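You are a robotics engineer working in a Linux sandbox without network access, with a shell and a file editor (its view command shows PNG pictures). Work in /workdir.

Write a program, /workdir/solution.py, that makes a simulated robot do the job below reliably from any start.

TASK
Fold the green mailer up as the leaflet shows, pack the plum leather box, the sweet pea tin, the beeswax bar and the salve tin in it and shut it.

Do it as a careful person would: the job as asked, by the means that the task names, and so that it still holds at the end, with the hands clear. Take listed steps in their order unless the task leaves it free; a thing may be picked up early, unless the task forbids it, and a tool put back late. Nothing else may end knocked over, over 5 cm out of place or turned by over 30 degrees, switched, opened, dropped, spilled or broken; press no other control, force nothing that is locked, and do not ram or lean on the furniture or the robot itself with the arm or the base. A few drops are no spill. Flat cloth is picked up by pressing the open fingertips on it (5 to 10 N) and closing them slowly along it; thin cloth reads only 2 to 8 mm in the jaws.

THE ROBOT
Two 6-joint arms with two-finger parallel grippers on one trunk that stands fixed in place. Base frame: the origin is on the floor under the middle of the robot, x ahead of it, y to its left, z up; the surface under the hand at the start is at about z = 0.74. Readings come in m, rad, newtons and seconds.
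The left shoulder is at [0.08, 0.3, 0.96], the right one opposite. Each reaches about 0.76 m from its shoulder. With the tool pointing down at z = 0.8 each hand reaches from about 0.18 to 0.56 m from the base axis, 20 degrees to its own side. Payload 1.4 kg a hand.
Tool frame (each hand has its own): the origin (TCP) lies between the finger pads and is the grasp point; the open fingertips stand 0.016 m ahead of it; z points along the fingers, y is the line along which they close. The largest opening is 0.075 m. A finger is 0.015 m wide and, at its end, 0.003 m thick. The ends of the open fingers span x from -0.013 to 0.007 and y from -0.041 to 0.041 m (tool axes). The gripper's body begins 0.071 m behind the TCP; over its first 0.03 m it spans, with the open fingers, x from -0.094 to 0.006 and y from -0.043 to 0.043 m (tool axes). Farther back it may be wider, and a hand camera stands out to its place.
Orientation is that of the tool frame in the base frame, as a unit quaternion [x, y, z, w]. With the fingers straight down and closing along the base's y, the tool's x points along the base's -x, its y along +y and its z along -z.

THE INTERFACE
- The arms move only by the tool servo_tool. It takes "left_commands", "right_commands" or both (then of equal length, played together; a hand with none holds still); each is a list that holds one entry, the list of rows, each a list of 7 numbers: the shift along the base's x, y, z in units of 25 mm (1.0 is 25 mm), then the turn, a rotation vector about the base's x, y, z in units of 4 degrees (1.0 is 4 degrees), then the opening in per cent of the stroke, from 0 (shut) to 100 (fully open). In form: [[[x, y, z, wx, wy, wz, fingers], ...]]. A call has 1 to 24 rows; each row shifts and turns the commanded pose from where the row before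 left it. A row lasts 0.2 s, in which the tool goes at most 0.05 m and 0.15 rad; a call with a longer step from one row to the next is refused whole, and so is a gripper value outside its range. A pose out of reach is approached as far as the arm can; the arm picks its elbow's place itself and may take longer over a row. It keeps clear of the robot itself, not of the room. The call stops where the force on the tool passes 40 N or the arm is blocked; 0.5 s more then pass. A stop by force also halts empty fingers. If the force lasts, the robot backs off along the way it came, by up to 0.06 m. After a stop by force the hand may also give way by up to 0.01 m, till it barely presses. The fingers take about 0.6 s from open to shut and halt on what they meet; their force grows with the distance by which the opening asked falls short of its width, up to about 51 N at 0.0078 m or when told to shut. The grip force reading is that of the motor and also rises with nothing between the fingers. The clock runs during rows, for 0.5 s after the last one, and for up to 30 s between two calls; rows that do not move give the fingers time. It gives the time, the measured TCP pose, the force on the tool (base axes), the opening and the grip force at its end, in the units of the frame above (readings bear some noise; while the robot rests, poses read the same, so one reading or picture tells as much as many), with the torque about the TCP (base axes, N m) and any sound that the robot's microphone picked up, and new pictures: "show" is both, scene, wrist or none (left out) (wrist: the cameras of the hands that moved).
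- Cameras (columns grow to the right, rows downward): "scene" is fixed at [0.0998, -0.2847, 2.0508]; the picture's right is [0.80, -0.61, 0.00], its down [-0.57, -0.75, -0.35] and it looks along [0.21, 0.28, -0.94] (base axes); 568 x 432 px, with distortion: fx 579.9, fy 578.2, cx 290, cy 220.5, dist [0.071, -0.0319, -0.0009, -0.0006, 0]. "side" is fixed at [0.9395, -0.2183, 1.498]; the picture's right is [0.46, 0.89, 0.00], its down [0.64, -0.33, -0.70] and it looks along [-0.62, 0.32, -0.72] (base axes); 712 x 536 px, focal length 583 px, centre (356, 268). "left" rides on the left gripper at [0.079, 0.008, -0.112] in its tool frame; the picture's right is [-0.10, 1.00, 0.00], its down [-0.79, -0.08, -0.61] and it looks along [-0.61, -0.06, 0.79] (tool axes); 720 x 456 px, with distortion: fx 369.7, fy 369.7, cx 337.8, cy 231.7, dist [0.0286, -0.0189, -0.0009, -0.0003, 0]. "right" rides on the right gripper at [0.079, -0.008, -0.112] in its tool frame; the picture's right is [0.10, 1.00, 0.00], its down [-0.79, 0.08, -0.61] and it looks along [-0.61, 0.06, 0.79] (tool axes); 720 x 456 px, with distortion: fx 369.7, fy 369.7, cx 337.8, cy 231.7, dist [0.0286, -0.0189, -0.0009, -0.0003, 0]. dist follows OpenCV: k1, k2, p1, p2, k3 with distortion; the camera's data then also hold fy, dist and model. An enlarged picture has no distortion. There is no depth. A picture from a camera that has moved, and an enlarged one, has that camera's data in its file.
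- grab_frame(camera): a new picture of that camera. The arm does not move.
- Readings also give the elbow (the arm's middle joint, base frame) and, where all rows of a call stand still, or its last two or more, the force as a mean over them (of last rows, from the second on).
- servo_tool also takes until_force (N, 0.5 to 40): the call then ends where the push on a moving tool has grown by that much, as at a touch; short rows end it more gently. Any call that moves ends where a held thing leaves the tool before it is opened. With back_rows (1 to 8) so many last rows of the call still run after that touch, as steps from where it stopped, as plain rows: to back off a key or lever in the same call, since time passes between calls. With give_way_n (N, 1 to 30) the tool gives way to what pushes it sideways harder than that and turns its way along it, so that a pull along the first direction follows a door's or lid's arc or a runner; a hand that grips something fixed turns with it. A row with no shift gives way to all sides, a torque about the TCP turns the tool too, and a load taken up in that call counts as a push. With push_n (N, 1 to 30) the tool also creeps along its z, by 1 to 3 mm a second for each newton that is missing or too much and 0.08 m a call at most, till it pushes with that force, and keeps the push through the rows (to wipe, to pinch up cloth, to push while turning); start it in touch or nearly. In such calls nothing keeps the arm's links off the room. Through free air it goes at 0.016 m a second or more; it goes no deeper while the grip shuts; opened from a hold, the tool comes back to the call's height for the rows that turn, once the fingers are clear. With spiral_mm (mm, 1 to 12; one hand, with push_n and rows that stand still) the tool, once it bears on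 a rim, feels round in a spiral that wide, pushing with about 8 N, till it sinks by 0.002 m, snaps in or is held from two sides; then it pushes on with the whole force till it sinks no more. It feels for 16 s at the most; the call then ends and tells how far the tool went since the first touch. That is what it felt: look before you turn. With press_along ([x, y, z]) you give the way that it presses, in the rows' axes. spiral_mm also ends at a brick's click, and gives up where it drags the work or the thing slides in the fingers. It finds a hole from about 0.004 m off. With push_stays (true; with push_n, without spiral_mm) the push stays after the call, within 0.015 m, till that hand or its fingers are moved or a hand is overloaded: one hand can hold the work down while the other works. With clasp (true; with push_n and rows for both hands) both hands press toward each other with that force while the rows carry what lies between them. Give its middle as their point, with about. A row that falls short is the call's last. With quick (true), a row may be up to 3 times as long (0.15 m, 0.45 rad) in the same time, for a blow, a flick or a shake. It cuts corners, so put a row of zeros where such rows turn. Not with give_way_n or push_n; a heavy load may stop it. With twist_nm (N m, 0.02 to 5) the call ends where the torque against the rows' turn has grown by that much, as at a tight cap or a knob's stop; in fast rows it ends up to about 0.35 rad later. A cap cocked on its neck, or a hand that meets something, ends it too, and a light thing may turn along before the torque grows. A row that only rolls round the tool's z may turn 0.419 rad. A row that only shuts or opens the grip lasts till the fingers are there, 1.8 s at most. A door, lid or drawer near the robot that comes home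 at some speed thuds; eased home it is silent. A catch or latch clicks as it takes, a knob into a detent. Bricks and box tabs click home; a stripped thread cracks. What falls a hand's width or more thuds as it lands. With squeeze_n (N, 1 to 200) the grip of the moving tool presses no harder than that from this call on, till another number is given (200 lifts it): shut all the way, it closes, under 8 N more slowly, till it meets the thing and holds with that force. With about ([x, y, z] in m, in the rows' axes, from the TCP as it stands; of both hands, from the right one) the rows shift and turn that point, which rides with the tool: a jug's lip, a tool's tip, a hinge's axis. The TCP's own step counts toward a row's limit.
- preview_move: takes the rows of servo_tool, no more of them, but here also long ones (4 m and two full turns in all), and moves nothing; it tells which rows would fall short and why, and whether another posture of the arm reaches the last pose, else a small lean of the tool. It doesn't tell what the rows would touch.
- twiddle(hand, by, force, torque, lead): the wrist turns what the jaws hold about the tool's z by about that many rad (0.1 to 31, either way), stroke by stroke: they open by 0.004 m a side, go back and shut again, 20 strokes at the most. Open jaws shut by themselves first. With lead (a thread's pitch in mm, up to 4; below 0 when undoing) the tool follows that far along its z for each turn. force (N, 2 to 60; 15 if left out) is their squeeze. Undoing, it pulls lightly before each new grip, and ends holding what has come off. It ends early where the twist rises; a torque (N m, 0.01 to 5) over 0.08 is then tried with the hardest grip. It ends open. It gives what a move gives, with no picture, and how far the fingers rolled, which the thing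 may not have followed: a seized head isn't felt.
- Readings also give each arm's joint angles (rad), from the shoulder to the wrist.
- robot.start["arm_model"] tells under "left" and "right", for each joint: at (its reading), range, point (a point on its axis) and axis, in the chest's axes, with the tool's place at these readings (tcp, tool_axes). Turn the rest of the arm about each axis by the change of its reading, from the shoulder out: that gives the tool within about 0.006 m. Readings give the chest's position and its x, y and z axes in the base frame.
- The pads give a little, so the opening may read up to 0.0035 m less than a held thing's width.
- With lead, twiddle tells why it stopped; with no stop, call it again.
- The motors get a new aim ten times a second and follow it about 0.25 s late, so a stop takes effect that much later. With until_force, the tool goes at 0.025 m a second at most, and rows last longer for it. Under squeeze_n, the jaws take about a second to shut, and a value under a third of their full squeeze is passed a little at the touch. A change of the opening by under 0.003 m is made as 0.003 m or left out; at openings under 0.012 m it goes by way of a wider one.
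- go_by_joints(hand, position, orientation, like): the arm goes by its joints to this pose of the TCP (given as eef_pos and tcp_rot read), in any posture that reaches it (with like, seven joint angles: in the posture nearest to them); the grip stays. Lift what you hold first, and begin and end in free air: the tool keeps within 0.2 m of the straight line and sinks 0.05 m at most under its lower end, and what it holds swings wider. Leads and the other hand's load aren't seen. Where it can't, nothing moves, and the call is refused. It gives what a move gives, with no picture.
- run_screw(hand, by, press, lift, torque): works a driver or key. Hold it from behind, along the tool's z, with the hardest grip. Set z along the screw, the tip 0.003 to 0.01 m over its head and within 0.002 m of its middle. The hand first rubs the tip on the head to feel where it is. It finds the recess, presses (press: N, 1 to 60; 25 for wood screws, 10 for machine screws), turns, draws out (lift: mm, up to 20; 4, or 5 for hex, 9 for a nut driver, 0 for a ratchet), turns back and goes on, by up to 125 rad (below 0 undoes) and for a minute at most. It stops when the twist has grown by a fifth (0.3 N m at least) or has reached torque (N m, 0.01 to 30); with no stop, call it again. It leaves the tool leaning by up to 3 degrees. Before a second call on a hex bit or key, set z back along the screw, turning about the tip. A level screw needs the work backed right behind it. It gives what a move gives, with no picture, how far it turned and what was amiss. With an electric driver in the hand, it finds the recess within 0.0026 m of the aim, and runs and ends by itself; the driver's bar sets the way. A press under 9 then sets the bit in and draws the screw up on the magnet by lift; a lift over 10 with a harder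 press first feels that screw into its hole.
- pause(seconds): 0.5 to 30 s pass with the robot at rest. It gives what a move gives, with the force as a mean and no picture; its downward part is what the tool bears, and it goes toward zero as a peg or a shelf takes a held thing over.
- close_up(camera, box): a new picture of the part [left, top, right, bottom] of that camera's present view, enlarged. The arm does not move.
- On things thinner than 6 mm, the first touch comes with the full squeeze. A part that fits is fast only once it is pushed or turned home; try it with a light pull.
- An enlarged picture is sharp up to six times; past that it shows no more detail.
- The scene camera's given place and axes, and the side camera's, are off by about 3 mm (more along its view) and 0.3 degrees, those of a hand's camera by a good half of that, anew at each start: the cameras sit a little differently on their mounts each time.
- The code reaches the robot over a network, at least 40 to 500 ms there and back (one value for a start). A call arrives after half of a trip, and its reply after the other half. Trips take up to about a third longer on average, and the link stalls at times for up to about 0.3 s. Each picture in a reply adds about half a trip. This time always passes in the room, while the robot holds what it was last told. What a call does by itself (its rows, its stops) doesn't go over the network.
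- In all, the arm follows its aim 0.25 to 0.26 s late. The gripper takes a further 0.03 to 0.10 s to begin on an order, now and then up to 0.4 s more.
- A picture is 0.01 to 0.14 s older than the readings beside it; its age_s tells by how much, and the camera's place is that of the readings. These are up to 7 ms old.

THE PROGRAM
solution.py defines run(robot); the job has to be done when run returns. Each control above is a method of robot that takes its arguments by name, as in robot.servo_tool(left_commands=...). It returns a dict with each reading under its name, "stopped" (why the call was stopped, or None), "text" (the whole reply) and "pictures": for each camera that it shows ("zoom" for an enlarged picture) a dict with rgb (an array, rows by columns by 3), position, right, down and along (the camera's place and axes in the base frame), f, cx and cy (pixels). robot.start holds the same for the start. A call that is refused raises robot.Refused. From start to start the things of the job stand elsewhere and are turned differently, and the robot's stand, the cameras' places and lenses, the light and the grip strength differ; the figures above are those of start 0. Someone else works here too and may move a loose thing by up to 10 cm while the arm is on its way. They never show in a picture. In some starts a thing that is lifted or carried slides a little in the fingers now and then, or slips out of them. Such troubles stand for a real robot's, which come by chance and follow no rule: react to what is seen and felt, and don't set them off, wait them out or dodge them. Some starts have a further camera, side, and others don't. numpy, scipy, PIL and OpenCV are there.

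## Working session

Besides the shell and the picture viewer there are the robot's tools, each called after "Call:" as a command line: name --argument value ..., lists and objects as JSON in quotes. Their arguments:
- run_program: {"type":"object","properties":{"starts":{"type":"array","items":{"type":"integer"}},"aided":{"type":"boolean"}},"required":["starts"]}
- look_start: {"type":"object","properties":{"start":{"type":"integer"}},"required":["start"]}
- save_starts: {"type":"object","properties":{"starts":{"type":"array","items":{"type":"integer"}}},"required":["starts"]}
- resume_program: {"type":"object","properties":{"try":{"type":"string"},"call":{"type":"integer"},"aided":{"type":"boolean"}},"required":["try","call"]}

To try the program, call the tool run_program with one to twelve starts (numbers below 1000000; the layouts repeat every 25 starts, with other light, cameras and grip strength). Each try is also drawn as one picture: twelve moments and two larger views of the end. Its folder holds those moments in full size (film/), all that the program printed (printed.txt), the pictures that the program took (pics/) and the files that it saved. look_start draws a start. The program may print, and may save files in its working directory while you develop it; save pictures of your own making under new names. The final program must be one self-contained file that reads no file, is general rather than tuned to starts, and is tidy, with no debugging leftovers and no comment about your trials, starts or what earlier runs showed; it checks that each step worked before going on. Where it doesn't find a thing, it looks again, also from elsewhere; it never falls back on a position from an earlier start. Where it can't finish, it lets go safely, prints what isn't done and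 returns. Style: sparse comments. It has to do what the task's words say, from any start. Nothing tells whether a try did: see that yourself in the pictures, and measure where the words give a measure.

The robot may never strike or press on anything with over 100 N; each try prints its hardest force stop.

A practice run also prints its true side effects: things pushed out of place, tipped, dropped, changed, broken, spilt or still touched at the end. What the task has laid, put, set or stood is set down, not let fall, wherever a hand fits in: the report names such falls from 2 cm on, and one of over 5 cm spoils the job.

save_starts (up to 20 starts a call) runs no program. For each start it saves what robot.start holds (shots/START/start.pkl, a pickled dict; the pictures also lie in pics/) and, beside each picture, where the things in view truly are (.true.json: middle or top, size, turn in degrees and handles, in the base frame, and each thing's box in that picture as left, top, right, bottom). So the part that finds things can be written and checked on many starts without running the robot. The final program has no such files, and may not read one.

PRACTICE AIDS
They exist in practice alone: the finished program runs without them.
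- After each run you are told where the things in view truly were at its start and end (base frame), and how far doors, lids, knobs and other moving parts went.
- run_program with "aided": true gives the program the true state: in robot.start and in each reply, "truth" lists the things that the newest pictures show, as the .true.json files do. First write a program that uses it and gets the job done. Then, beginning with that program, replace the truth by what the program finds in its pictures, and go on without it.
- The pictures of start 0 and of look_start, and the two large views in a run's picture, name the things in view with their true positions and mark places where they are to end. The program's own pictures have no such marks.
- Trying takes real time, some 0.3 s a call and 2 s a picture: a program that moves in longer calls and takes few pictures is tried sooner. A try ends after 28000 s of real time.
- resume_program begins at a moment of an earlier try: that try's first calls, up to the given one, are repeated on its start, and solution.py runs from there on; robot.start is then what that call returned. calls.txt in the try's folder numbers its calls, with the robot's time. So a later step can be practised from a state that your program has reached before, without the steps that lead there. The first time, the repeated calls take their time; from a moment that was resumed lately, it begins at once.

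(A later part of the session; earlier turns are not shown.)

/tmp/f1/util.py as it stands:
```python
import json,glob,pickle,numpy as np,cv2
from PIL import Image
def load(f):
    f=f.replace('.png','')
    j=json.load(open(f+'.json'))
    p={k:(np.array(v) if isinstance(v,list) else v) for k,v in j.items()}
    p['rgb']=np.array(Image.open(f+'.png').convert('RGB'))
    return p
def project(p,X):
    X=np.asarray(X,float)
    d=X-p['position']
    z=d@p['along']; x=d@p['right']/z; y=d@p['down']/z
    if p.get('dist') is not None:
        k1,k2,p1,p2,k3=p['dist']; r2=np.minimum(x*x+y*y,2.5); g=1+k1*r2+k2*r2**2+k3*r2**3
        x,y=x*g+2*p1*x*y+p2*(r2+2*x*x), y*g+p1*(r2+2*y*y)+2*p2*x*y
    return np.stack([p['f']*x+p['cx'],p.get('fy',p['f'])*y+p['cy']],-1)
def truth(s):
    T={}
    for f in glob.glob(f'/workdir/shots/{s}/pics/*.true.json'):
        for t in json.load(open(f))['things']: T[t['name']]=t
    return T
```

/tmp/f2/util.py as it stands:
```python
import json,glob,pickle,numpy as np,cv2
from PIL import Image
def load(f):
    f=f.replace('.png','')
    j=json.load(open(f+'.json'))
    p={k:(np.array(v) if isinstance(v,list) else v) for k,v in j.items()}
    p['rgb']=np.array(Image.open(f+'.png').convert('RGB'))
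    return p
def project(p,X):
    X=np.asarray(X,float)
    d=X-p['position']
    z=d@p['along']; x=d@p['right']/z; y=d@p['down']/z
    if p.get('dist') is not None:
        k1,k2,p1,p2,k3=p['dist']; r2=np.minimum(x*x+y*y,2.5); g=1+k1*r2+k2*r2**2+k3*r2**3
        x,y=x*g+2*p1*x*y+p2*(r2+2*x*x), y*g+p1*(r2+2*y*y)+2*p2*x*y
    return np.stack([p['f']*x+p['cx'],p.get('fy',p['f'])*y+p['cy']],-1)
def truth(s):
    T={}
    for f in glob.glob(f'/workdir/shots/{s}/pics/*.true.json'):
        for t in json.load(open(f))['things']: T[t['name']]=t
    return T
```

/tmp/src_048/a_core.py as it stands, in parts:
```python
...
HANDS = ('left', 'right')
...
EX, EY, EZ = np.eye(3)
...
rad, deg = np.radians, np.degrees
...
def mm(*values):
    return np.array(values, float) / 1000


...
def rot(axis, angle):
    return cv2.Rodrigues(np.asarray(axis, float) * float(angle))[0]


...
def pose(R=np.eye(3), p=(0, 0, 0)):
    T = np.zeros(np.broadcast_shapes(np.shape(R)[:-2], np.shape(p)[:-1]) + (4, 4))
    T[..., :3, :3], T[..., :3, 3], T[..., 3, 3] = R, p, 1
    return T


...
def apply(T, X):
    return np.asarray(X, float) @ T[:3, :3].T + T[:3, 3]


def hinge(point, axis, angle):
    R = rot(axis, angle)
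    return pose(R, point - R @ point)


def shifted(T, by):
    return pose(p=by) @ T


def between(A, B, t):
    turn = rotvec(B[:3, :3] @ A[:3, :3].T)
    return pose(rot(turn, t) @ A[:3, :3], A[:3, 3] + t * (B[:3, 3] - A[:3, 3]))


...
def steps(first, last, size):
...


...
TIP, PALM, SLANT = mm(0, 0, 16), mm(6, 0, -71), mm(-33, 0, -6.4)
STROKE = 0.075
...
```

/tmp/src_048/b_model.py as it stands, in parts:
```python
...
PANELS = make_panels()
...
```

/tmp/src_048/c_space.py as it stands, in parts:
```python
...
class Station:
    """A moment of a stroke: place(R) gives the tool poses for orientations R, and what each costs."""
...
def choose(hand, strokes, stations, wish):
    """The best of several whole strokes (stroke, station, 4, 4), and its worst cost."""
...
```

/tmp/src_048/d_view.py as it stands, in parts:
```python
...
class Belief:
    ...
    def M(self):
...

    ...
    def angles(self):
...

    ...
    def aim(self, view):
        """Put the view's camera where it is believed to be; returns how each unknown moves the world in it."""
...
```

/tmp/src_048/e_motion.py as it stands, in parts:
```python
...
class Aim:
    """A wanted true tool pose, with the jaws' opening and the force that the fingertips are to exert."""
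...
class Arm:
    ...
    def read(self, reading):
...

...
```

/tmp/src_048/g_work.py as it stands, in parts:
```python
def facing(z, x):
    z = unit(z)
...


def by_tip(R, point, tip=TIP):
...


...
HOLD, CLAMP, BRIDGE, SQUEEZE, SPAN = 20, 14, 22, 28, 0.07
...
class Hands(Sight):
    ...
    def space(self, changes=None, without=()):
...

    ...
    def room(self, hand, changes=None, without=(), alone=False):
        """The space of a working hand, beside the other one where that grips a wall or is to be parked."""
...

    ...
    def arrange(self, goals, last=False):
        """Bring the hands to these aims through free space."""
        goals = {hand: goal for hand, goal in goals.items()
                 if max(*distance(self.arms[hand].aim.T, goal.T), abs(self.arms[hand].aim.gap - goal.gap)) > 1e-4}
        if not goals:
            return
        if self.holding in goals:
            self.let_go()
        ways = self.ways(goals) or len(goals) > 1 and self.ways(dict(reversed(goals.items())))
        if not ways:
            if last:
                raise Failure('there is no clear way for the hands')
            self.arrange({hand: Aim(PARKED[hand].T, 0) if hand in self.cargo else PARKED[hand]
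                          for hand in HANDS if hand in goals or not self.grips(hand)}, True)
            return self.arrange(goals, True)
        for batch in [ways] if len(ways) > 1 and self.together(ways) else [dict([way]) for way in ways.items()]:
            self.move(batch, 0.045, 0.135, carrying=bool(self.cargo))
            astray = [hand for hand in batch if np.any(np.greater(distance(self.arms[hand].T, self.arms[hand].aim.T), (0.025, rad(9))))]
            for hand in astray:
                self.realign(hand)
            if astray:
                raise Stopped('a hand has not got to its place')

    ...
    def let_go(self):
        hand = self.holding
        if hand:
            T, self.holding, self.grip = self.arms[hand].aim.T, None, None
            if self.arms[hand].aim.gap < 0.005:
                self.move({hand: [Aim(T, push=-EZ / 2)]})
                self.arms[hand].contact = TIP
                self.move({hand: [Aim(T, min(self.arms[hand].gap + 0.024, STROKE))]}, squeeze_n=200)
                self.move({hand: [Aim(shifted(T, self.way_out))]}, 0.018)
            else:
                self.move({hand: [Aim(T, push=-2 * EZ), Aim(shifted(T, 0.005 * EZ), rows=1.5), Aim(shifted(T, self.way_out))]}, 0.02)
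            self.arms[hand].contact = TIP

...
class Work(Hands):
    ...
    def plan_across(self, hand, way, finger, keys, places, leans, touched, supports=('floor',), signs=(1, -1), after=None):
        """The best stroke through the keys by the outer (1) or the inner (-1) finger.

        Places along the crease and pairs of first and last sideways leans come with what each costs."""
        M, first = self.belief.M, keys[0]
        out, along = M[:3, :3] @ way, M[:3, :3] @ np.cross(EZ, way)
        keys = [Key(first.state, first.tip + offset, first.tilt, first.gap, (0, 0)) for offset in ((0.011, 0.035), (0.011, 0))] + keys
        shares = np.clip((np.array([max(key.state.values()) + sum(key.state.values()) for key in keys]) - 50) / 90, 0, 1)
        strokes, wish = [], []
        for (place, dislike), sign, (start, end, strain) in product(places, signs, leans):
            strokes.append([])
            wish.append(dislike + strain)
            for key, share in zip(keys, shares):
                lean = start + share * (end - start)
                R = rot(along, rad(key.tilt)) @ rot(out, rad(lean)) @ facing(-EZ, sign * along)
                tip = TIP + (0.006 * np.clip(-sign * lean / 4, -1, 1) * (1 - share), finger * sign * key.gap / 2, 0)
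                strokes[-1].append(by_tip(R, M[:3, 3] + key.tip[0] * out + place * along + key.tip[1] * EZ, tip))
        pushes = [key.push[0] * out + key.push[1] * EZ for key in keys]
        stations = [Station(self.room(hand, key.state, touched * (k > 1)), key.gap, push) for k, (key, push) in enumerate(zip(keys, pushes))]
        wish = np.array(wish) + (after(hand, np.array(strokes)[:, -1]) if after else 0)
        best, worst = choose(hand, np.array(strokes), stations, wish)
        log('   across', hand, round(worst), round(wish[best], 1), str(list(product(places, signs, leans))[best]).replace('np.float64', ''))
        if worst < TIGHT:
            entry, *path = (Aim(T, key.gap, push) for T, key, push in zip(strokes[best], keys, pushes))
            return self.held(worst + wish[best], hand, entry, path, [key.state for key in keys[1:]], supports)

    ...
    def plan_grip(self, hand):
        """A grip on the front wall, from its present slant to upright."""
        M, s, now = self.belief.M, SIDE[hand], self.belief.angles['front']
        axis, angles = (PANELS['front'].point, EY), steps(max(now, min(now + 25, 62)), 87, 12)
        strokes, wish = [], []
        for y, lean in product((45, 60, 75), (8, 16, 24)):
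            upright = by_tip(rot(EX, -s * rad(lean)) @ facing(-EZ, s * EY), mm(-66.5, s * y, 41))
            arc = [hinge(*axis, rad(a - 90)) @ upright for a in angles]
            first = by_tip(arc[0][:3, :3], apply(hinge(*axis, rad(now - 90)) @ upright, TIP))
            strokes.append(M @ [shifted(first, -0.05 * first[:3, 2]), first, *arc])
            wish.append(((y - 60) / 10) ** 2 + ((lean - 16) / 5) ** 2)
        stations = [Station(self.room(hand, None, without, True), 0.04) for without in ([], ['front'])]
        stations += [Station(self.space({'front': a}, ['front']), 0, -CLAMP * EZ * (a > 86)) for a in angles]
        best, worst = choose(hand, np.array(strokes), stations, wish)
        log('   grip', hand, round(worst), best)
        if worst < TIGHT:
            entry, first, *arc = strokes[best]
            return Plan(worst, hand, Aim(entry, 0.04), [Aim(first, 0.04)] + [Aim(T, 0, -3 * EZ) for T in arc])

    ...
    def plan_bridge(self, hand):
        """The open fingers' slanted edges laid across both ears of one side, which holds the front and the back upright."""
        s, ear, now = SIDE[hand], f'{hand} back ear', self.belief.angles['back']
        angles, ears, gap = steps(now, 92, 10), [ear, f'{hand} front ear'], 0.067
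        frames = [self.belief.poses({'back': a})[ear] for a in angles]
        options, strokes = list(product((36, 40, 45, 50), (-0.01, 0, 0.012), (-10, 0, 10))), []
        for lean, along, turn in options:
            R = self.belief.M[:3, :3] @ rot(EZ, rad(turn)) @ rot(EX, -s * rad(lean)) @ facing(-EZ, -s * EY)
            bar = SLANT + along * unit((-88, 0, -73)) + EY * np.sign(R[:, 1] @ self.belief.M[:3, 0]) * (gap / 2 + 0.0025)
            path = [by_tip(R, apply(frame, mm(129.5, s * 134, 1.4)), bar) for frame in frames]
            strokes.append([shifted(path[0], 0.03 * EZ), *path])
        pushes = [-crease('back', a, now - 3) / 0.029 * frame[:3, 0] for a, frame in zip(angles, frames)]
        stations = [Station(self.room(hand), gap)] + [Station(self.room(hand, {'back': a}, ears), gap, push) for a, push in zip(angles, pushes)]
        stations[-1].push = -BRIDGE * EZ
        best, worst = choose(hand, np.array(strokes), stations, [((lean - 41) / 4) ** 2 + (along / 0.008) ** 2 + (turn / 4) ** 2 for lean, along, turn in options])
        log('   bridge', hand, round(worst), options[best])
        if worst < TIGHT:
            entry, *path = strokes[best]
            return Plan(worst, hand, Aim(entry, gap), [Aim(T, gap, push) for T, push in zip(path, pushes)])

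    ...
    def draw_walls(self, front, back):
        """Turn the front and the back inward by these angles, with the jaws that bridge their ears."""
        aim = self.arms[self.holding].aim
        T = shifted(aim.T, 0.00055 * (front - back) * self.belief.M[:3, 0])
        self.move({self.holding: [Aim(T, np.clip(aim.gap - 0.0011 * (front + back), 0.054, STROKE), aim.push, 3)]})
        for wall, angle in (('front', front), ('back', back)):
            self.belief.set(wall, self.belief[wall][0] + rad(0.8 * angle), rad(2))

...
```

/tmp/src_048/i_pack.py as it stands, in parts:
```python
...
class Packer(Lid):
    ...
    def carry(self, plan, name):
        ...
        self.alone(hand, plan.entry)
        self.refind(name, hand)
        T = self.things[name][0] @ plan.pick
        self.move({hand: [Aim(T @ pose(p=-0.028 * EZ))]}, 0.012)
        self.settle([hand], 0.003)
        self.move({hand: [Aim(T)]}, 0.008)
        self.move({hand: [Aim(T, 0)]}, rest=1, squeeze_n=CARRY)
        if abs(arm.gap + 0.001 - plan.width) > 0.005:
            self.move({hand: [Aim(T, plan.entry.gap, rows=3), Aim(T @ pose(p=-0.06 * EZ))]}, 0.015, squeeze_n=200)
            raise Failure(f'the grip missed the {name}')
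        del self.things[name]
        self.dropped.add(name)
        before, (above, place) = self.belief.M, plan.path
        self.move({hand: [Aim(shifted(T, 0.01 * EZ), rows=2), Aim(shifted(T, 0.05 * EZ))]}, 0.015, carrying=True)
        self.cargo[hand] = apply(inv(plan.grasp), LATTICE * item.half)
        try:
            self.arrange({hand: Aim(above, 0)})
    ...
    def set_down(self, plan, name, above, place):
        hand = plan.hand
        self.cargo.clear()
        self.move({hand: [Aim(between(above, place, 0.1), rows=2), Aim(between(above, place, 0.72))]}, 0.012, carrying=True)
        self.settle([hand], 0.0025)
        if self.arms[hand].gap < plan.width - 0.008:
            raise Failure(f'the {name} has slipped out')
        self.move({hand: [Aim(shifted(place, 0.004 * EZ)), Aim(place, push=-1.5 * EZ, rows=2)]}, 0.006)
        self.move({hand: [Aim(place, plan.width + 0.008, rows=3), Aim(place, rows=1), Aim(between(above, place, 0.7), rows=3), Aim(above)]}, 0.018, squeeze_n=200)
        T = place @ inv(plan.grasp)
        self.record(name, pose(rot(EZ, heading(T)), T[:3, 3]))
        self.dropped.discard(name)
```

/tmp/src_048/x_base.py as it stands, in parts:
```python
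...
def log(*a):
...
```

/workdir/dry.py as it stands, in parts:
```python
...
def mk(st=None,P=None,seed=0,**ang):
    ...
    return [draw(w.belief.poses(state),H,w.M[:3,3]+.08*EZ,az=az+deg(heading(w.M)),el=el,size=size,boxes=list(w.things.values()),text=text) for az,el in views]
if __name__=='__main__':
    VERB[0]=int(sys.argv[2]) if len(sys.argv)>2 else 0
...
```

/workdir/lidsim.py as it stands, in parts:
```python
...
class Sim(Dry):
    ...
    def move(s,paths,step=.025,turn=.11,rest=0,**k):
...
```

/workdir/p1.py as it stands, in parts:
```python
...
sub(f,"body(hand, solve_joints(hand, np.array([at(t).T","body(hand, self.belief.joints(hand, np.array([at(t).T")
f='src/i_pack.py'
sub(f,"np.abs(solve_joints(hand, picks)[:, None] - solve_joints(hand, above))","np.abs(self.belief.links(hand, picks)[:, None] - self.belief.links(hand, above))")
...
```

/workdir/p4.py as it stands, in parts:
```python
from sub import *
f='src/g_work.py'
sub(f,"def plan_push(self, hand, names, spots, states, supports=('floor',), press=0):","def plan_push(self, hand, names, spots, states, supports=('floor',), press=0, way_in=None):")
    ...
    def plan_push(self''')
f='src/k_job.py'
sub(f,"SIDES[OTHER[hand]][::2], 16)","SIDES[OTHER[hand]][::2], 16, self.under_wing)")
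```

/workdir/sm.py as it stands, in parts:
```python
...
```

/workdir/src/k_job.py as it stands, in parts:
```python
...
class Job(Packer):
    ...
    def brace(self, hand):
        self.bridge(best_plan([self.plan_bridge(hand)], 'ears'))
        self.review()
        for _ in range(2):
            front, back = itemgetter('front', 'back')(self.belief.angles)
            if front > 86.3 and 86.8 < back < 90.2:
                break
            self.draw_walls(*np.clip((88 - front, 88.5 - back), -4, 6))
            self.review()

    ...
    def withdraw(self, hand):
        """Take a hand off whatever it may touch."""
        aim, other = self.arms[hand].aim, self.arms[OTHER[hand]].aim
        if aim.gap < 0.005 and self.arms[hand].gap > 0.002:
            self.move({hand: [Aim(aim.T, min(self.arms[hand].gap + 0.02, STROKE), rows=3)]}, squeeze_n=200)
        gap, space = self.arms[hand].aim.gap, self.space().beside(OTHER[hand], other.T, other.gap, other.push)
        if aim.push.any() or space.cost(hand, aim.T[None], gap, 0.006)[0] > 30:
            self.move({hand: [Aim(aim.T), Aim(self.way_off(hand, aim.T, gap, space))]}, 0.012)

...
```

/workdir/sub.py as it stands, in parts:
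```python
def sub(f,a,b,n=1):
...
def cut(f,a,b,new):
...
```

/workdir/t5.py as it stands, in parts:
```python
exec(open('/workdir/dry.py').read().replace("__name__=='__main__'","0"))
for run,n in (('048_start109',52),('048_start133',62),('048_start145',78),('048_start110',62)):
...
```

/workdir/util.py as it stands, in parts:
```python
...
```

```bash
cd /workdir; for d in runs/048_*; do echo $d $(grep -E "^CHECKPOINT" $d/log.txt | tail -1) $(grep -E "^(END|RESULT)" $d/log.txt | tr '\n' ' ') $(head -1 $d/log.txt); done; python3 sm.py 048_start126 | cut -c1-200 | head -70
```

```text
runs/048_start104 CHECKPOINT 38 664 t=1241.3 13:45:22 cpu 217 END 13:45:22 cpu 217 wall clock 12:05:36
runs/048_start106 CHECKPOINT end 241 t=433.9 12:39:17 cpu 109 RESULT start the front wall END 12:39:18 cpu 109 wall clock 12:04:57
runs/048_start109 CHECKPOINT end 397 t=633.8 12:55:26 cpu 137 RESULT lift the right side END 12:55:28 cpu 137 wall clock 12:05:48
runs/048_start110 CHECKPOINT end 409 t=755.8 13:03:44 cpu 163 RESULT lift the left side END 13:03:46 cpu 163 wall clock 12:04:50
runs/048_start118 CHECKPOINT end 243 t=411.6 12:38:24 cpu 107 RESULT start the front wall END 12:38:26 cpu 107 wall clock 12:05:47
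runs/048_start121 CHECKPOINT end 395 t=752.4 13:05:55 cpu 133 RESULT lift the left side END 13:05:57 cpu 133 wall clock 12:04:57
runs/048_start125 CHECKPOINT end 421 t=621.9 12:59:44 cpu 138 RESULT lift the left side END 12:59:45 cpu 138 wall clock 12:04:04
runs/048_start126 CHECKPOINT end 702 t=1055.1 13:33:44 cpu 217 RESULT shut the lid END 13:33:49 cpu 217 wall clock 12:05:00
runs/048_start133 CHECKPOINT end 251 t=445.2 12:39:06 cpu 120 RESULT start the front wall END 12:39:07 cpu 120 wall clock 12:04:14
runs/048_start145 CHECKPOINT end 234 t=325.5 12:26:54 cpu 76 RESULT start the front wall END 12:26:59 cpu 76 wall clock 12:05:51
runs/048_start148 CHECKPOINT end 204 t=384.8 12:27:36 cpu 69 RESULT start the front wall END 12:27:38 cpu 69 wall clock 12:04:08
runs/048_start149 CHECKPOINT end 202 t=287.9 12:21:59 cpu 59 RESULT start the front wall END 12:22:02 cpu 60 wall clock 12:04:12
1 find the mailer 1 => 15s dM [3.1,-0.7] -0.4
2 move the salve tin aside 1
3 start the back wall 1 => 90s dM [1.4,-1.9] -0.2 Lbe:18 back:26
4 fold the back wall 1 => 129s dM [1.0,-2.1] -0.2 Lbe:-3 back:71
5 fold the back wall 2 => 147s dM [0.8,-1.4] -0.5 Rbe:-4 back:77
6 start the front wall 1 => 195s dM [1.1,-1.7] 0.0 Lfe:19 Rbe:-4? back:76 front:49
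7 stand the front wall up 1 => 220s dM [0.6,-1.7] -0.3 Lfe:18 Rbe:-4 back:73 front:86
8 fold the left front ear 1 => 237s dM [0.5,-1.7] -0.4 Lfe:85 Rbe:-4? back:73 front:86
9 fold the left back ear 1 => 257s dM [0.7,-1.6] -0.3 Lbe:83 Lfe:85 Rbe:-4? back:61? front:86
10 raise the back wall 1 => 278s dM [0.9,-1.9] -0.3 Lbe:83(84) Lfe:85?(87) Rbe:-4? back:78 front:87
11 brace the walls 1 => 296s dM [0.6,-1.7] -0.3 Lbe:81(84) Lfe:85(88) Rbe:-4? back:87 front:87
12 fold the right front ear 1 => 319s dM [0.6,-2.6] -0.2 Lbe:81(83) Lfe:85(87) Rbe:-4 Rfe:87 back:87 front:87?
13 fold the right back ear 1 => 335s dM [0.7,-2.7] -0.1 Lbe:80(83) Lfe:85(87) Rbe:88 Rfe:86 back:87? front:87?
14 lift the right side 1 => 354s dM [0.8,-2.5] -0.1 Lbe:80(82) Lfe:85 Rbe:88? Rfe:86 Rinner:0?(2) Rtop:-0?(4) back:87 front:87
15 lift the right side 2 => 372s dM [0.8,-2.5] -0.1 Lbe:80 Lfe:85 Rbe:88? Rfe:86 Rinner:-2?(1) Rtop:2?(5) back:87 front:87
16 lift the right side 3 => 390s dM [0.9,-2.5] -0.1 Lbe:80 Lfe:85 Rbe:88? Rfe:86 Rinner:11?(3) Router:55?(22) Rtop:30?(9) back:87 front:87
17 fold the right side 1 => 419s dM [0.5,-2.8] -0.1 Lbe:79 Lfe:85 Ltop:-0?(2) Rbe:90 Rfe:90(87) back:88 front:87?
18 lift the left side 1 => 440s dM [1.0,-2.3] -0.4 Lbe:79? Lfe:85 Ltop:-0?(2) Rbe:90 Rfe:90(87) back:88 front:87
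19 lift the left side 2 => 458s dM [1.0,-2.2] -0.4 Lbe:79? Lfe:85 Ltop:-0?(3) Rbe:90 Rfe:90(87) back:88 front:87
20 lift the left side 3 => 478s dM [1.1,-2.0] -0.5 Lbe:79? Lfe:85 Ltop:-0?(6) Rbe:90 Rfe:90(87) back:88 front:87
21 lift the left side 4 => 497s dM [0.4,-2.3] 0.3 Lbe:79?(84) Lfe:85 Linner:11?(4) Louter:46?(17) Ltop:44?(15) Rbe:90 Rfe:90(87) back:87 front:87
22 fold the left side 1 => 532s dM [0.6,-2.0] 0.1 Lbe:90(84) Lfe:90(86) Rbe:90 Rfe:90(85) back:87? front:87?
23 centre the box 1 => 545s dM [-0.3,-2.1] 0.2 Lbe:90(84) Lfe:90(86) Rbe:90? Rfe:90?(85) back:89 front:89
24 pack item 1 of 4 1 => 573s dM [0.1,-2.2] 0.1 Lbe:90(84) Lfe:90(86) Rbe:90 Rfe:90(85) back:89 front:89
25 pack item 2 of 4 1 => 602s dM [0.7,-1.4] 0.2 Lbe:90(84) Lfe:90(86) Rbe:90 Rfe:90(85) back:89 front:89
26 pack item 3 of 4 1 => 630s dM [-0.1,-0.9] 0.1 Lbe:90(84) Lfe:90(86) Rbe:90 Rfe:90(85) back:89 front:89
27 pack item 4 of 4 1 => 657s dM [0.7,-2.6] 0.0 Lbe:90(84) Lfe:90(86) Rbe:90 Rfe:90(85) back:89 front:89
28 check the contents 1 => 671s dM [0.0,-2.6] -0.0 Lbe:90(82) Lfe:90(86) Rbe:90? Rfe:90(85) back:89 front:89
29 centre the packed box 1
30 fold the tuck 1 => 716s dM [-0.1,-1.9] -0.6 Lbe:90?(85) Lfe:90?(86) Rbe:90 Rfe:90(85) back:89 front:89 lid:-6(-1) tuck:49
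31 fold the left wing 1 => 740s dM [0.5,-2.8] 0.2 Lbe:90(84) Lfe:90?(85) Lwing:90 Rbe:90 Rfe:90(85) back:89? front:89 lid:-6(-1) tuck:49
32 fold the right wing 1 => 781s dM [0.7,-2.9] -0.4 Lbe:90(84) Lfe:90(85) Lwing:89 Rbe:90 Rfe:90?(86) Rwing:89 back:89? front:89 lid:-6(0) tuck:49
33 crease the lid 1 => 827s dM [0.3,-2.2] -0.5 Lbe:90(84) Lfe:90(85) Lwing:89 Rbe:90? Rfe:90?(86) Rwing:89? back:91 front:91 lid:53 tuck:46
34 shut the lid 1 => 863s dM [0.5,-2.5] -0.5 Lbe:90(84) Lfe:90(83) Lwing:89 Rbe:90? Rfe:90(86) Rwing:89(85) back:91 front:91 lid:55 tuck:45
35 shut the lid 2 => 911s dM [0.6,-2.9] -0.4 Lbe:90?(84) Lfe:90(83) Lwing:89 Rbe:90 Rfe:90(86) Rwing:89(86) back:91 front:91 lid:55 tuck:45
36 shut the lid 3 => 959s dM [0.1,-2.3] -0.5 Lbe:90(84) Lfe:90(83) Lwing:89(87) Rbe:90? Rfe:90(86) Rwing:89(85) back:91 front:91 lid:55 tuck:45
37 shut the lid 4 => 1008s dM [0.5,-2.7] -0.5 Lbe:90?(84) Lfe:90(83) Lwing:89(87) Rbe:90 Rfe:90(86) Rwing:89(71) back:91 front:91 lid:55 tuck:45
38 shut the lid 5 !!hut the lid => 1055s dM [0.5,-2.1] -0.2 Lbe:90(84) Lfe:90(83) Lwing:89(87) Rbe:90? Rfe:90(86) Rwing:89(71) back:91 front:91 lid:55 tuck:46
```

```bash
cd /workdir; cat src/c_space.py | sed -n 1,250p
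```

```text
def finger_balls():
    """Rows of x, y (outward from the pad), z and radius in mm."""
    balls = []
    for z, r, n in ((14.5, 1.5, 3), (8, 2, 3), (0, 2.4, 4), (-10, 3, 5), (-22, 5, 5), (-36, 8, 5), (-52, 11, 5), (-64, 12, 5)):
        slant = max(-94, -6 - (16 - z) * 88 / 73)
        for t in np.linspace(0, 1, n):
            thick = max(min(r, 3), r * (1 - 0.4 * t))
            balls.append((6 - r + t * (slant + 1.5 * thick - 6 + r), thick, z, thick))
    return balls


def tool_balls(hand, finger, rail, links):
    """Centres of the hand's balls, the radii of these and of the links' balls, and the jaw that carries each."""
    eye = np.array([90, 8 * SIDE[hand], -122])
    balls = [(x, jaw * y, z, r, jaw) for x, y, z, r in finger for jaw in (1, -1)]
    balls += [(*ball, 0) for ball in rail]
    balls += [(-44, 0, -115, 32, 0), (-44, 0, -140, 33, 0), (-44, 0, -170, 42, 0), (*eye, 20, 0)]
    balls += [(*(eye * (t, t, 1)), 10, 0) for t in (0, 0.22, 0.44, 0.66)]
    balls = np.array(balls, float)
    return balls[:, :3] / 1000, np.r_[balls[:, 3], links] / 1000, balls[:, 4]


FINE = {hand: tool_balls(hand, finger_balls(),
                         [(x, y, -86, 15) for x in (-79, -56, -32, -9) for y in (-28, 0, 28)]
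                         + [(x, y, -78, 7) for x in (-87, -1) for y in (-36, 36)],
                         (41, 42, 41, 35, 35, 35, 52, 52, 46, 38, 38, 38)) for hand in HANDS}
COARSE = {hand: tool_balls(hand, [(-3, 2, 4, 13), (-17, 5, -22, 24), (-14, 10, -55, 25), (-48, 9, -50, 24), (-81, 11, -64, 19)],
                           [(x, y, -85, 28) for x in (-74, -14) for y in (-23, 23)],
                           (40, 45, 50, 42, 35, 35, 54, 85, 46, 38, 38, 38)) for hand in HANDS}


def body(hand, q, gap, model):
    """Centres and radii of balls that cover the hand and the arm, for several sets of joint angles."""
    centres, radii, jaws = model[hand]
    centres = centres + np.outer(jaws * gap / 2, EY)
    T, points, axes = joint_frames(hand, np.reshape(q, (-1, 6)))
    _, shoulder, elbow, top, wrist, _ = points.transpose(1, 0, 2)
    knee = elbow + (top - elbow) * 0.29 + np.cross(top - elbow, axes[:, 1]) * 0.175
    links = [wrist + 0.063 * SIDE[hand] * axes[:, 4], (wrist + top) / 2] + [top + t * (knee - top) for t in (0, 0.24, 0.48, 0.72, 1)]
    links += [(knee + elbow) / 2] + [elbow + t * (shoulder - elbow) for t in (0, 0.25, 0.5, 0.75)]
    tool = centres @ T[:, :3, :3].transpose(0, 2, 1) + T[:, None, :3, 3]
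    return np.concatenate([tool, np.stack(links, 1)], 1), radii


def box_distance(X, T, half):
    beyond = np.abs(apply(inv(T), X)) - half
    return np.linalg.norm(np.maximum(beyond, 0), axis=-1) + np.minimum(beyond.max(-1), 0)


STAND = [(pose(p=(0.025, 0, 0.82)), mm(135, 440, 30)), (pose(p=(0.025, 0, 0.85)), mm(138, 160, 18)),
         (pose(p=(-0.1, 0, 1.2)), mm(40, 40, 400))]
MARGINS = np.r_[np.clip(0.14 * np.linalg.norm(FINE['left'][0] - TIP, axis=1) - 0.003, -0.002, 0.014), np.full(12, 0.016)]
ARM_MARGIN, STAND_MARGIN = 0.026, 0.016
TIGHT = 100


def stand_room(X, radii):
    return np.min([(box_distance(X[:, :-3], *box) - radii[:-3]).min(1) for box in STAND], 0)


def apart(left, right):
    (X, a), (Y, b) = left, right
    return (np.linalg.norm(X[:, :, None] - Y[:, None], axis=-1) - a[:, None] - b).min((1, 2))


def overlap(X, radii, others):
    flat, (centres, sizes) = X.reshape(-1, 3).astype(np.float32), (np.float32(part) for part in others)
    room = np.sqrt(np.abs((flat ** 2).sum(1) + (centres ** 2).sum(1)[:, None] - 2 * centres @ flat.T)) - sizes[:, None]
    return (radii - room.min(0).reshape(X.shape[:2])).max(1)


class Space:
    """What a hand keeps clear of: the table, panels, boxes, the robot's stand and the other arm.

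    The arms keep apart both where they are and where their motors' aims lead, as the robot's own check asks."""

    def __init__(self, belief, panels, boxes, cargo, arm=None, lead=None):
        self.belief, self.panels, self.boxes, self.cargo, self.arm, self.lead = belief, panels, boxes, cargo, arm, lead

    def beside(self, hand, T, gap, push=(0, 0, 0)):
        q = self.belief.links(hand, T)
        lead = q - self.belief[hand + ' joints'] + give(hand, q, push)
        arm, lead = ((X[0], radii) for X, radii in (body(hand, angles, gap, COARSE) for angles in (q, lead)))
        return Space(self.belief, self.panels, self.boxes, self.cargo, arm, lead)

    def room(self, X, reach):
        room = X[:, 2] - TABLE_Z
        for T, half in self.boxes:
            near = np.flatnonzero(X[:, 2] < T[2, 3] + np.abs(T[2, :3]) @ half + reach)
            room[near] = np.minimum(room[near], box_distance(X[near], T, half))
        for name, T in self.panels.items():
            off = np.abs(X @ T[:3, 2] - T[:3, 3] @ T[:3, 2] - CARD / 2) - CARD / 2
            near = np.flatnonzero(off < reach)
            flat = (X[near] - T[:3, 3]) @ T[:3, :2]
            beyond = PANELS[name].beyond(flat)
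            room[near] = np.minimum(room[near], np.hypot(np.maximum(beyond, 0), np.maximum(off[near], 0)))
        return room

    def pierced(self, hand, T, gap):
        """For sequences of tool poses: at which of them a finger has passed through a panel."""
        centres, _, jaws = FINE[hand]
        X = (centres + np.outer(jaws * gap / 2, EY)) @ np.swapaxes(T[..., :3, :3], -1, -2) + T[..., None, :3, 3]
        hits = np.zeros(X.shape[:-1], bool)[..., 1:, :]
        for name, frame in self.panels.items():
            local = apply(inv(frame), X) - CARD / 2 * EZ
            before, after = local[..., :-1, :, :], local[..., 1:, :, :]
            over = before[..., 2] * after[..., 2] < 0
            before, after = before[over], after[over]
            flat = (before + (after - before) * before[:, 2:] / (before - after)[:, 2:])[:, :2]
            hits[over] |= PANELS[name].beyond(flat) < 0.002
        return np.cumsum(hits.any(-1), -1) > 0

    def cost(self, hand, T, gap, extra=0.0, push=(0, 0, 0)):
        """Roughly the square, in mm, of how much room is missing at each tool pose; over TIGHT is too little."""
        q = self.belief.links(hand, T)
        lead = q - self.belief[hand + ' joints']
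        cost = (np.maximum(0.115 - joint_room(lead), 0) * 110) ** 2
        live = np.flatnonzero(cost < 400)
        cost[cost >= 400] = 1e4
        if not len(live):
            return cost
        lead = lead[live] + give(hand, q[live], push)
        cost[live] += (np.maximum(0.04 - joint_room(lead), 0) * 100) ** 2
        lack = np.zeros(len(live))
        for angles, other in ((q[live], self.arm), (lead, self.lead)):
            X, radii = body(hand, angles, gap, COARSE)
            lack = np.maximum(lack, STAND_MARGIN - stand_room(X, radii))
            if other:
                lack = np.maximum(lack, overlap(X, radii, other) + ARM_MARGIN + extra)
        cost[live] += (800 * lack) ** 2
        live = live[cost[live] < 400]
        X, radii = body(hand, q[live], gap, FINE)
        reach = np.tile(radii + MARGINS + extra, len(live))
        lack = 1000 * np.maximum(reach - self.room(apply(self.belief.trunk, X.reshape(-1, 3)), reach), 0).reshape(X.shape[:2])
        cost[live] += 0.7 * lack.max(1, initial=0) ** 2 + 0.15 * (lack ** 2).sum(1)
        if hand in self.cargo and len(live):
            X = self.cargo[hand] @ T[live, :3, :3].transpose(0, 2, 1) + T[live, None, :3, 3]
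            room = self.room(X.reshape(-1, 3), 0.014 + extra).reshape(X.shape[:2]).min(1)
            cost[live] += (1000 * np.maximum(0.014 + extra - room, 0)) ** 2
        return cost


def orientations():
    k = np.arange(190) + 0.5
    tilt, bearing = np.arccos(1 - 1.1 * k / len(k)), k * np.pi * (3 - 5 ** 0.5)
    leans = Rot.from_rotvec(np.c_[np.cos(bearing), np.sin(bearing), 0 * k] * tilt[:, None]).as_matrix()
    return np.array([lean @ rot(EZ, roll) @ DOWN for lean in leans for roll in rad(np.arange(0, 360, 15))])


ORIENTATIONS = orientations()
JITTER = Rot.from_rotvec(np.r_[[[0, 0, 0]], np.random.default_rng(0).normal(0, rad(4), (120, 3))]).as_matrix()


class Station:
    """A moment of a stroke: place(R) gives the tool poses for orientations R, and what each costs."""

    def __init__(self, space, gap=0.0, push=(0, 0, 0), place=None):
        self.place, self.space, self.gap, self.push = place, space, gap, push


def steer(hand, stations):
    """Tool poses through the stations that keep the most room and turn little, and the worst cost among them."""
    options, links = [ORIENTATIONS] * len(stations), stations[0].space.belief.links
    for _ in range(3):
        layers, total = [], None
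        for station, R in zip(stations, options):
            T, wish = station.place(R)
            T, wish = T[wish < 200], wish[wish < 200]
            cost = station.space.cost(hand, T, station.gap, push=station.push)
            keep = np.flatnonzero(cost < 400)
            if not len(keep):
                return None, np.inf
            T, cost, own = T[keep], cost[keep], (cost + wish)[keep]
            came = None
            if layers:
                now, last = (np.float32(deg(links(hand, poses))) for poses in (T, layers[-1][0]))
                turn = (now ** 2).sum(1)[:, None] + (last ** 2).sum(1) - 2 * now @ last.T
                through = total.astype(np.float32) + 0.02 * turn + 2 * np.maximum(turn - 26 ** 2, 0)
                came = through.argmin(1)
                own = own + through[np.arange(len(came)), came]
            layers.append((T, cost, came))
            total = own
        k, path, worst = total.argmin(), [], 0
        for T, cost, came in layers[::-1]:
            path.insert(0, T[k])
            worst = max(worst, cost[k])
            k = None if came is None else came[k]
        options = [JITTER @ T[:3, :3] for T in path]
    if np.abs(np.diff(links(hand, np.array(path)), axis=0)).max() > rad(32):
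        worst = max(worst, 2 * TIGHT)
    return path, worst


def choose(hand, strokes, stations, wish):
    """The best of several whole strokes (stroke, station, 4, 4), and its worst cost."""
    worst, total = np.zeros(len(strokes)), np.array(wish, float)
    for k, station in enumerate(stations):
        live = np.flatnonzero(worst < 400)
        cost = station.space.cost(hand, strokes[live, k], station.gap, push=station.push)
        worst[live] = np.maximum(worst[live], cost)
        total[live] += cost / len(stations)
    best = np.argmin(total + worst)
    return best, worst[best]


def joint_line(hand, A, B, belief, step=0.02):
    a, b = np.clip(belief.joints(hand, np.array([A, B])), Q_MIN, Q_MAX)
    shift, turn = distance(A, B)
    n = int(np.ceil(max(shift, 0.22 * turn, 0.2 * np.abs(a - b).max(), step) / step))
    return belief.tool(hand, a + np.arange(1, n + 1)[:, None] / n * (b - a))


def route(hand, A, B, gaps, space, extra, tries):
    """A way between two tool poses that is clear for both openings of the jaws, as a list of poses, or None."""
    random = np.random.default_rng(1)
    cramped = {gap: 10 + 1.3 * space.cost(hand, np.array([A, B]), gap, extra) for gap in gaps}

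    def clear(T):
        fade = np.clip(1.3 - np.linalg.norm(T[:, None, :3, 3] - [A[:3, 3], B[:3, 3]], axis=2) / 0.03, 0, 1)
        return all(np.all(space.cost(hand, T, gap, extra) < np.maximum((fade * ends).max(1), 20)) for gap, ends in cramped.items())

    def leg(C, D):
        line = np.concatenate([[C], joint_line(hand, C, D, space.belief, 0.008)])
        return clear(line[::5]) and not any(space.pierced(hand, line, gap).any() for gap in gaps) and clear(line)

    def exits(T):
        ways = (EZ, -T[:3, 2], unit(EZ / 2 - T[:3, 2]), unit(EZ + SIDE[hand] * EY), SIDE[hand] * EY, unit(EZ - EX))
        places = [shifted(T, length * way) for length in (0.04, 0.08, 0.13) for way in ways]
        return [T] + [C for C in places if clear(C[None]) and leg(T, C)]

    if leg(A, B):
        return list(joint_line(hand, A, B, space.belief))
    starts, ends = exits(A), exits(B)
    ways = [(C, D) for C in starts for D in ends]
    ways.sort(key=lambda way: sum(distance(*pair)[0] for pair in zip((A, *way), (*way, B))))
    ways = ways[1:40]
    for k in range(tries):
        C, D = starts[random.integers(len(starts))], ends[random.integers(len(ends))]
        via = between(C, D, random.uniform(0.2, 0.8))
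        spread = 0.03 + 0.0008 * k
        via = pose(rot(random.normal(0, 4 * spread, 3), 1) @ via[:3, :3],
                   via[:3, 3] + spread * (random.normal(0, 1, 3) + EZ + SIDE[hand] * EY / 2))
        if clear(via[None]):
            ways.append((C, via, D))
    for way in ways:
        if all(leg(C, D) for C, D in zip(way, way[1:])):
            return [T for C, D in zip((A, *way), (*way, B)) if C is not D for T in joint_line(hand, C, D, space.belief)]
    return None
```

```bash
cd /workdir; for d in runs/048_* runs/043_*; do awk -v d=$d '/^STEP/{on=($0~/brace/)} on&&/LOOK|MID/{s=""; for(i=1;i<=NF;i++) if($i~/^(back|front):/) s=s" "$i; printf "%s |", s; f=1} END{if(f) print " " d}' $d/log.txt; done; cat d3.py | head -30
```

```text
 back:76 front:87 | back:86(76) front:87 | back:86 front:87 | back:88 front:89 | runs/048_start104
 back:76 front:86 | back:90(76) front:86 | back:92 front:84 | back:92 front:84 | back:92 front:84 | runs/048_start106
 back:75 front:85 | back:83(75) front:86 | back:83 front:85 | back:88 front:88 | back:72 front:88 | back:87(71) front:88 | back:87 front:88 | runs/048_start109
 back:78 front:86 | back:87(78) front:86 | back:88 front:86 | back:90 front:87 | back:75 front:87 | back:74 front:85 | back:89(73) front:85 | back:92 front:82 | back:92 front:85 | back:92 front:85 | back:74 front:86 | back:73 front:83 | back:83(73) front:83 | back:84 front:82 | back:89 front:86 | runs/048_start110
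 back:75 front:86 | back:90(75) front:86 | back:90 front:86 | back:71 front:88 | back:91(71) front:88 | back:92 front:87 | back:92 front:84 | back:92 front:84 | runs/048_start118
 back:76 front:86 | back:89(77) front:86 | back:92 front:84 | back:92 front:83 | back:92 front:86 | back:77 front:88 | back:90(77) front:88 | back:90 front:88 | back:73 front:87 | back:88(73) front:87 | back:89 front:87 | runs/048_start121
 back:74 front:86 | back:87(74) front:86 | back:87 front:86 | back:89 front:87 | back:71 front:86 | back:88(71) front:86 | back:88 front:86 | back:91 front:87 | back:91 front:84 | back:71 front:87 | back:86(71) front:87 | back:86 front:87 | back:89 front:88 | runs/048_start125
 back:78 front:87 | back:87(78) front:87 | back:87 front:87 | runs/048_start126
 back:73 front:87 | back:88(72) front:87 | back:89 front:86 | back:91 front:84 | back:92 front:86 | runs/048_start133
 back:79 front:86 | back:85(79) front:86 | back:89 front:89 | runs/043_start102
 back:77 front:87 | back:77 front:87 | back:77 front:87 | back:77 front:87 | back:77 front:87 | back:74(77) front:50(87) | runs/043_start104
 back:75 front:86 | back:89(75) front:86 | back:92 front:89 | runs/043_start106
 back:75 front:86 | back:89(75) front:86 | back:92 front:89 | runs/043_start111
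 back:76 front:86 | back:88(75) front:86 | back:90 front:88 | runs/043_start112
 back:73 front:87 | back:72 front:86 | back:71 front:85 | back:86(71) front:85 | back:88 front:86 | back:90 front:90 | runs/043_start114
 back:76 front:87 | back:87(75) front:87 | back:90 front:89 | runs/043_start118
 back:73 front:86 | back:87(73) front:86 | back:88 front:88 | back:88 front:92 | runs/043_start119
import re,sys,glob
pat=sys.argv[1]; keys=sys.argv[2].split(',') if len(sys.argv)>2 else []
runs=sys.argv[3:] or sorted(glob.glob('runs/043_*'))
for r in runs:
    on=False
    for l in open(r+'/log.txt'):
        l=l.rstrip()
        if l.startswith('STEP'):
            on=bool(re.search(pat,l))
            if on: print(r[-3:],re.sub(r'\s+',' ',l[5:])); S='L' if 'left' in l.split('place')[0] else 'R'
        elif on and not l.startswith('CHECKP'):
            if 'LOOK' in l or 'MID' in l:
                w=l.split(); print('     ',w[0],*[t for t in w if any(t.startswith(k.replace('S',S)+':') for k in keys) or t.startswith('tilt')])
            else: print('     ',re.sub(r'\s+',' ',l).replace(', ',',')[:110])
```

```bash
cd /workdir; cat sub.py; cat > fx1.py <<'EOF'
from sub import *
G='src/g_work.py'; K='src/k_job.py'; I='src/i_pack.py'
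# squeeze
sub(G,"            self.move(batch, 0.045, 0.135, carrying=bool(self.cargo))\n","            self.move(batch, 0.045, 0.135, **({'carrying': True} if self.cargo else {'squeeze_n': 200}))\n")
sub(G,"min(self.arms[hand].gap + 0.024, STROKE))]}, squeeze_n=200)","min(self.arms[hand].gap + 0.024, STROKE))]})")
sub(I,"Aim(T @ pose(p=-0.06 * EZ))]}, 0.015, squeeze_n=200)","Aim(T @ pose(p=-0.06 * EZ))]}, 0.015)")
sub(I,"[Aim(place, plan.width + 0.008, rows=3), Aim(place, rows=1), Aim(between(above, place, 0.7), rows=3), Aim(above)]}, 0.018, squeeze_n=200)",
      "[Aim(place, plan.width + 0.008), Aim(place, rows=4), Aim(between(above, place, 0.7), rows=3), Aim(above)]}, 0.018)")
sub(K,"STROKE), rows=3)]}, squeeze_n=200)","STROKE), rows=3)]})")
# bridge
sub(G,"angles, ears, gap = steps(now, 92, 10)","angles, ears, gap = steps(now, max(now + 1, 89.5), 10)")
cut(G,"        aim = self.arms[self.holding].aim\n        T = shifted(aim.T, 0.00055","        self.move({self.holding: [Aim(T, np.clip(aim.gap",
"""        aim, M, swing = self.arms[self.holding].aim, self.belief.M, (front - back) / 2
        roll = 0.86 * swing + 2.3 * (self.belief.angles['back'] > 91)
        T = shifted(hinge(apply(aim.T, SLANT), M[:3, 1], -rad(roll)) @ aim.T, 0.0012 * swing * M[:3, 0])
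""")
sub(K,"""        for _ in range(2):
            front, back = itemgetter('front', 'back')(self.belief.angles)
            if front > 86.3 and 86.8 < back < 90.2:
                break
            self.draw_walls(*np.clip((88 - front, 88.5 - back), -4, 6))""","""        for _ in range(3):
            front, back = itemgetter('front', 'back')(self.belief.angles)
            if front > 86.3 and 86.5 < back < 90.5:
                break
            self.draw_walls(*np.clip((88 - front, 88.2 - back), -4, 6))""")
# grip
cut(G,"        axis, angles = (PANELS['front'].point, EY)","        best, worst = choose(hand, np.array(strokes), stations, wish)\n        log('   grip'",
"""        axis, strokes, wish = (PANELS['front'].point, EY), [], []
        for y, lean, steeper in product((45, 60, 75), (8, 16, 24), (0, 5, 10)):
            upright = by_tip(rot(EX, -s * rad(lean)) @ facing(-EZ, s * EY), mm(-66.5, s * y, 41))
            arc = [hinge(*axis, rad(a - 90)) @ upright for a in np.linspace(max(now, min(now + 25 + 0.8 * steeper, 62 + steeper)), 87, 4)]
            first = by_tip(arc[0][:3, :3], apply(hinge(*axis, rad(now - 90)) @ upright, TIP))
            strokes.append(M @ [shifted(first, -0.05 * first[:3, 2]), first, *arc])
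            wish.append(((y - 60) / 10) ** 2 + ((lean - 16) / 5) ** 2 + (steeper / 2.5) ** 2)
        stations = [Station(self.room(hand, None, without, True), 0.04) for without in ([], ['front'])]
        stations += [Station(self.space({'front': a}, ['front']), 0, -CLAMP * EZ * (a > 86)) for a in np.linspace(max(now, 65), 87, 4)]
""")
EOF
python3 fx1.py; grep -n "def plan_grip" -A 20 src/g_work.py; grep -n "def draw_walls" -A 10 src/g_work.py; grep -n "^def hinge" -A5 src/a_core.py;  grep -n "^def steps" -A5 src/a_core.py
```

```text
def sub(f,a,b,n=1):
    f='/workdir/'+f
    s=open(f).read(); assert s.count(a)>=1,(f,a); open(f,'w').write(s.replace(a,b) if n==0 else s.replace(a,b,n))
def cut(f,a,b,new):
    f='/workdir/'+f
    s=open(f).read(); i=s.index(a); j=s.index(b,i+1) if b else len(s); open(f,'w').write(s[:i]+new+s[j:])
355:    def plan_grip(self, hand):
356-        """A grip on the front wall, from its present slant to upright."""
357-        M, s, now = self.belief.M, SIDE[hand], self.belief.angles['front']
358-        axis, strokes, wish = (PANELS['front'].point, EY), [], []
359-        for y, lean, steeper in product((45, 60, 75), (8, 16, 24), (0, 5, 10)):
360-            upright = by_tip(rot(EX, -s * rad(lean)) @ facing(-EZ, s * EY), mm(-66.5, s * y, 41))
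361-            arc = [hinge(*axis, rad(a - 90)) @ upright for a in np.linspace(max(now, min(now + 25 + 0.8 * steeper, 62 + steeper)), 87, 4)]
362-            first = by_tip(arc[0][:3, :3], apply(hinge(*axis, rad(now - 90)) @ upright, TIP))
363-            strokes.append(M @ [shifted(first, -0.05 * first[:3, 2]), first, *arc])
364-            wish.append(((y - 60) / 10) ** 2 + ((lean - 16) / 5) ** 2 + (steeper / 2.5) ** 2)
365-        stations = [Station(self.room(hand, None, without, True), 0.04) for without in ([], ['front'])]
366-        stations += [Station(self.space({'front': a}, ['front']), 0, -CLAMP * EZ * (a > 86)) for a in np.linspace(max(now, 65), 87, 4)]
367-        best, worst = choose(hand, np.array(strokes), stations, wish)
368-        log('   grip', hand, round(worst), best)
369-        if worst < TIGHT:
370-            entry, first, *arc = strokes[best]
371-            return Plan(worst, hand, Aim(entry, 0.04), [Aim(first, 0.04)] + [Aim(T, 0, -3 * EZ) for T in arc])
372-
373-    def grip_front(self, plan):
374-        """Grip the front wall and stand it upright; this hand then holds the mailer."""
375-        hand, (first, shut, *arc) = plan.hand, self.begin(plan)
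418:    def draw_walls(self, front, back):
419-        """Turn the front and the back inward by these angles, with the jaws that bridge their ears."""
420-        aim, M, swing = self.arms[self.holding].aim, self.belief.M, (front - back) / 2
421-        roll = 0.86 * swing + 2.3 * (self.belief.angles['back'] > 91)
422-        T = shifted(hinge(apply(aim.T, SLANT), M[:3, 1], -rad(roll)) @ aim.T, 0.0012 * swing * M[:3, 0])
423-        self.move({self.holding: [Aim(T, np.clip(aim.gap - 0.0011 * (front + back), 0.054, STROKE), aim.push, 3)]})
424-        for wall, angle in (('front', front), ('back', back)):
425-            self.belief.set(wall, self.belief[wall][0] + rad(0.8 * angle), rad(2))
426-
427-    def plan_flap(self, hand, force, tilt):
428-        outer, top, inner = SIDES[hand]
66:def hinge(point, axis, angle):
67-    R = rot(axis, angle)
68-    return pose(R, point - R @ point)
69-
70-
71-def shifted(T, by):
88:def steps(first, last, size):
89-    return np.linspace(first, last, max(2, int(np.ceil(abs(last - first) / size)) + 1))
90-
91-
92-Q_MIN = np.array([-2.583, -1.536, 0.3, -1.536, 0.035, -2.059])
93-Q_MAX = np.array([3.019, 2.059, 3.054, 1.536, 3.107, 2.059])
```

```bash
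cd /workdir; cat > s1.py <<'EOF'
exec(open('/workdir/dry.py').read().replace("__name__=='__main__'","0"))
for y in (0,.04,-.08):
  for now,ears in ((41,0),(50,0),(43,85)):
    out=[]
    for x in (.365,.375,.385,.395):
        w=mk(None,(x,y,55*y-3*np.sign(y)),back=76,front=now,Lfe=ears,Lbe=ears)
        c=[w.plan_grip(h) for h in HANDS]
        out.append('/'.join('-' if p is None else str(round(p.cost)) for p in c))
    print(y,now,ears,out,flush=True)
EOF
time python3 s1.py
```

```text
0 41 0 ['5/5', '5/5', '0/0', '0/0']
0 50 0 ['0/0', '0/0', '0/0', '0/0']
0 43 85 ['4/4', '2/2', '0/0', '0/0']
0.04 41 0 ['2/10', '2/9', '0/0', '0/0']
0.04 50 0 ['0/0', '0/0', '0/0', '0/0']
0.04 43 85 ['2/8', '1/5', '0/0', '0/0']
-0.08 41 0 ['1/10', '1/0', '0/0', '0/0']
-0.08 50 0 ['0/0', '0/0', '0/1', '0/0']
-0.08 43 85 ['0/5', '0/6', '0/0', '0/0']
real	0m3.739s
user	0m3.434s
sys	0m0.149s
```

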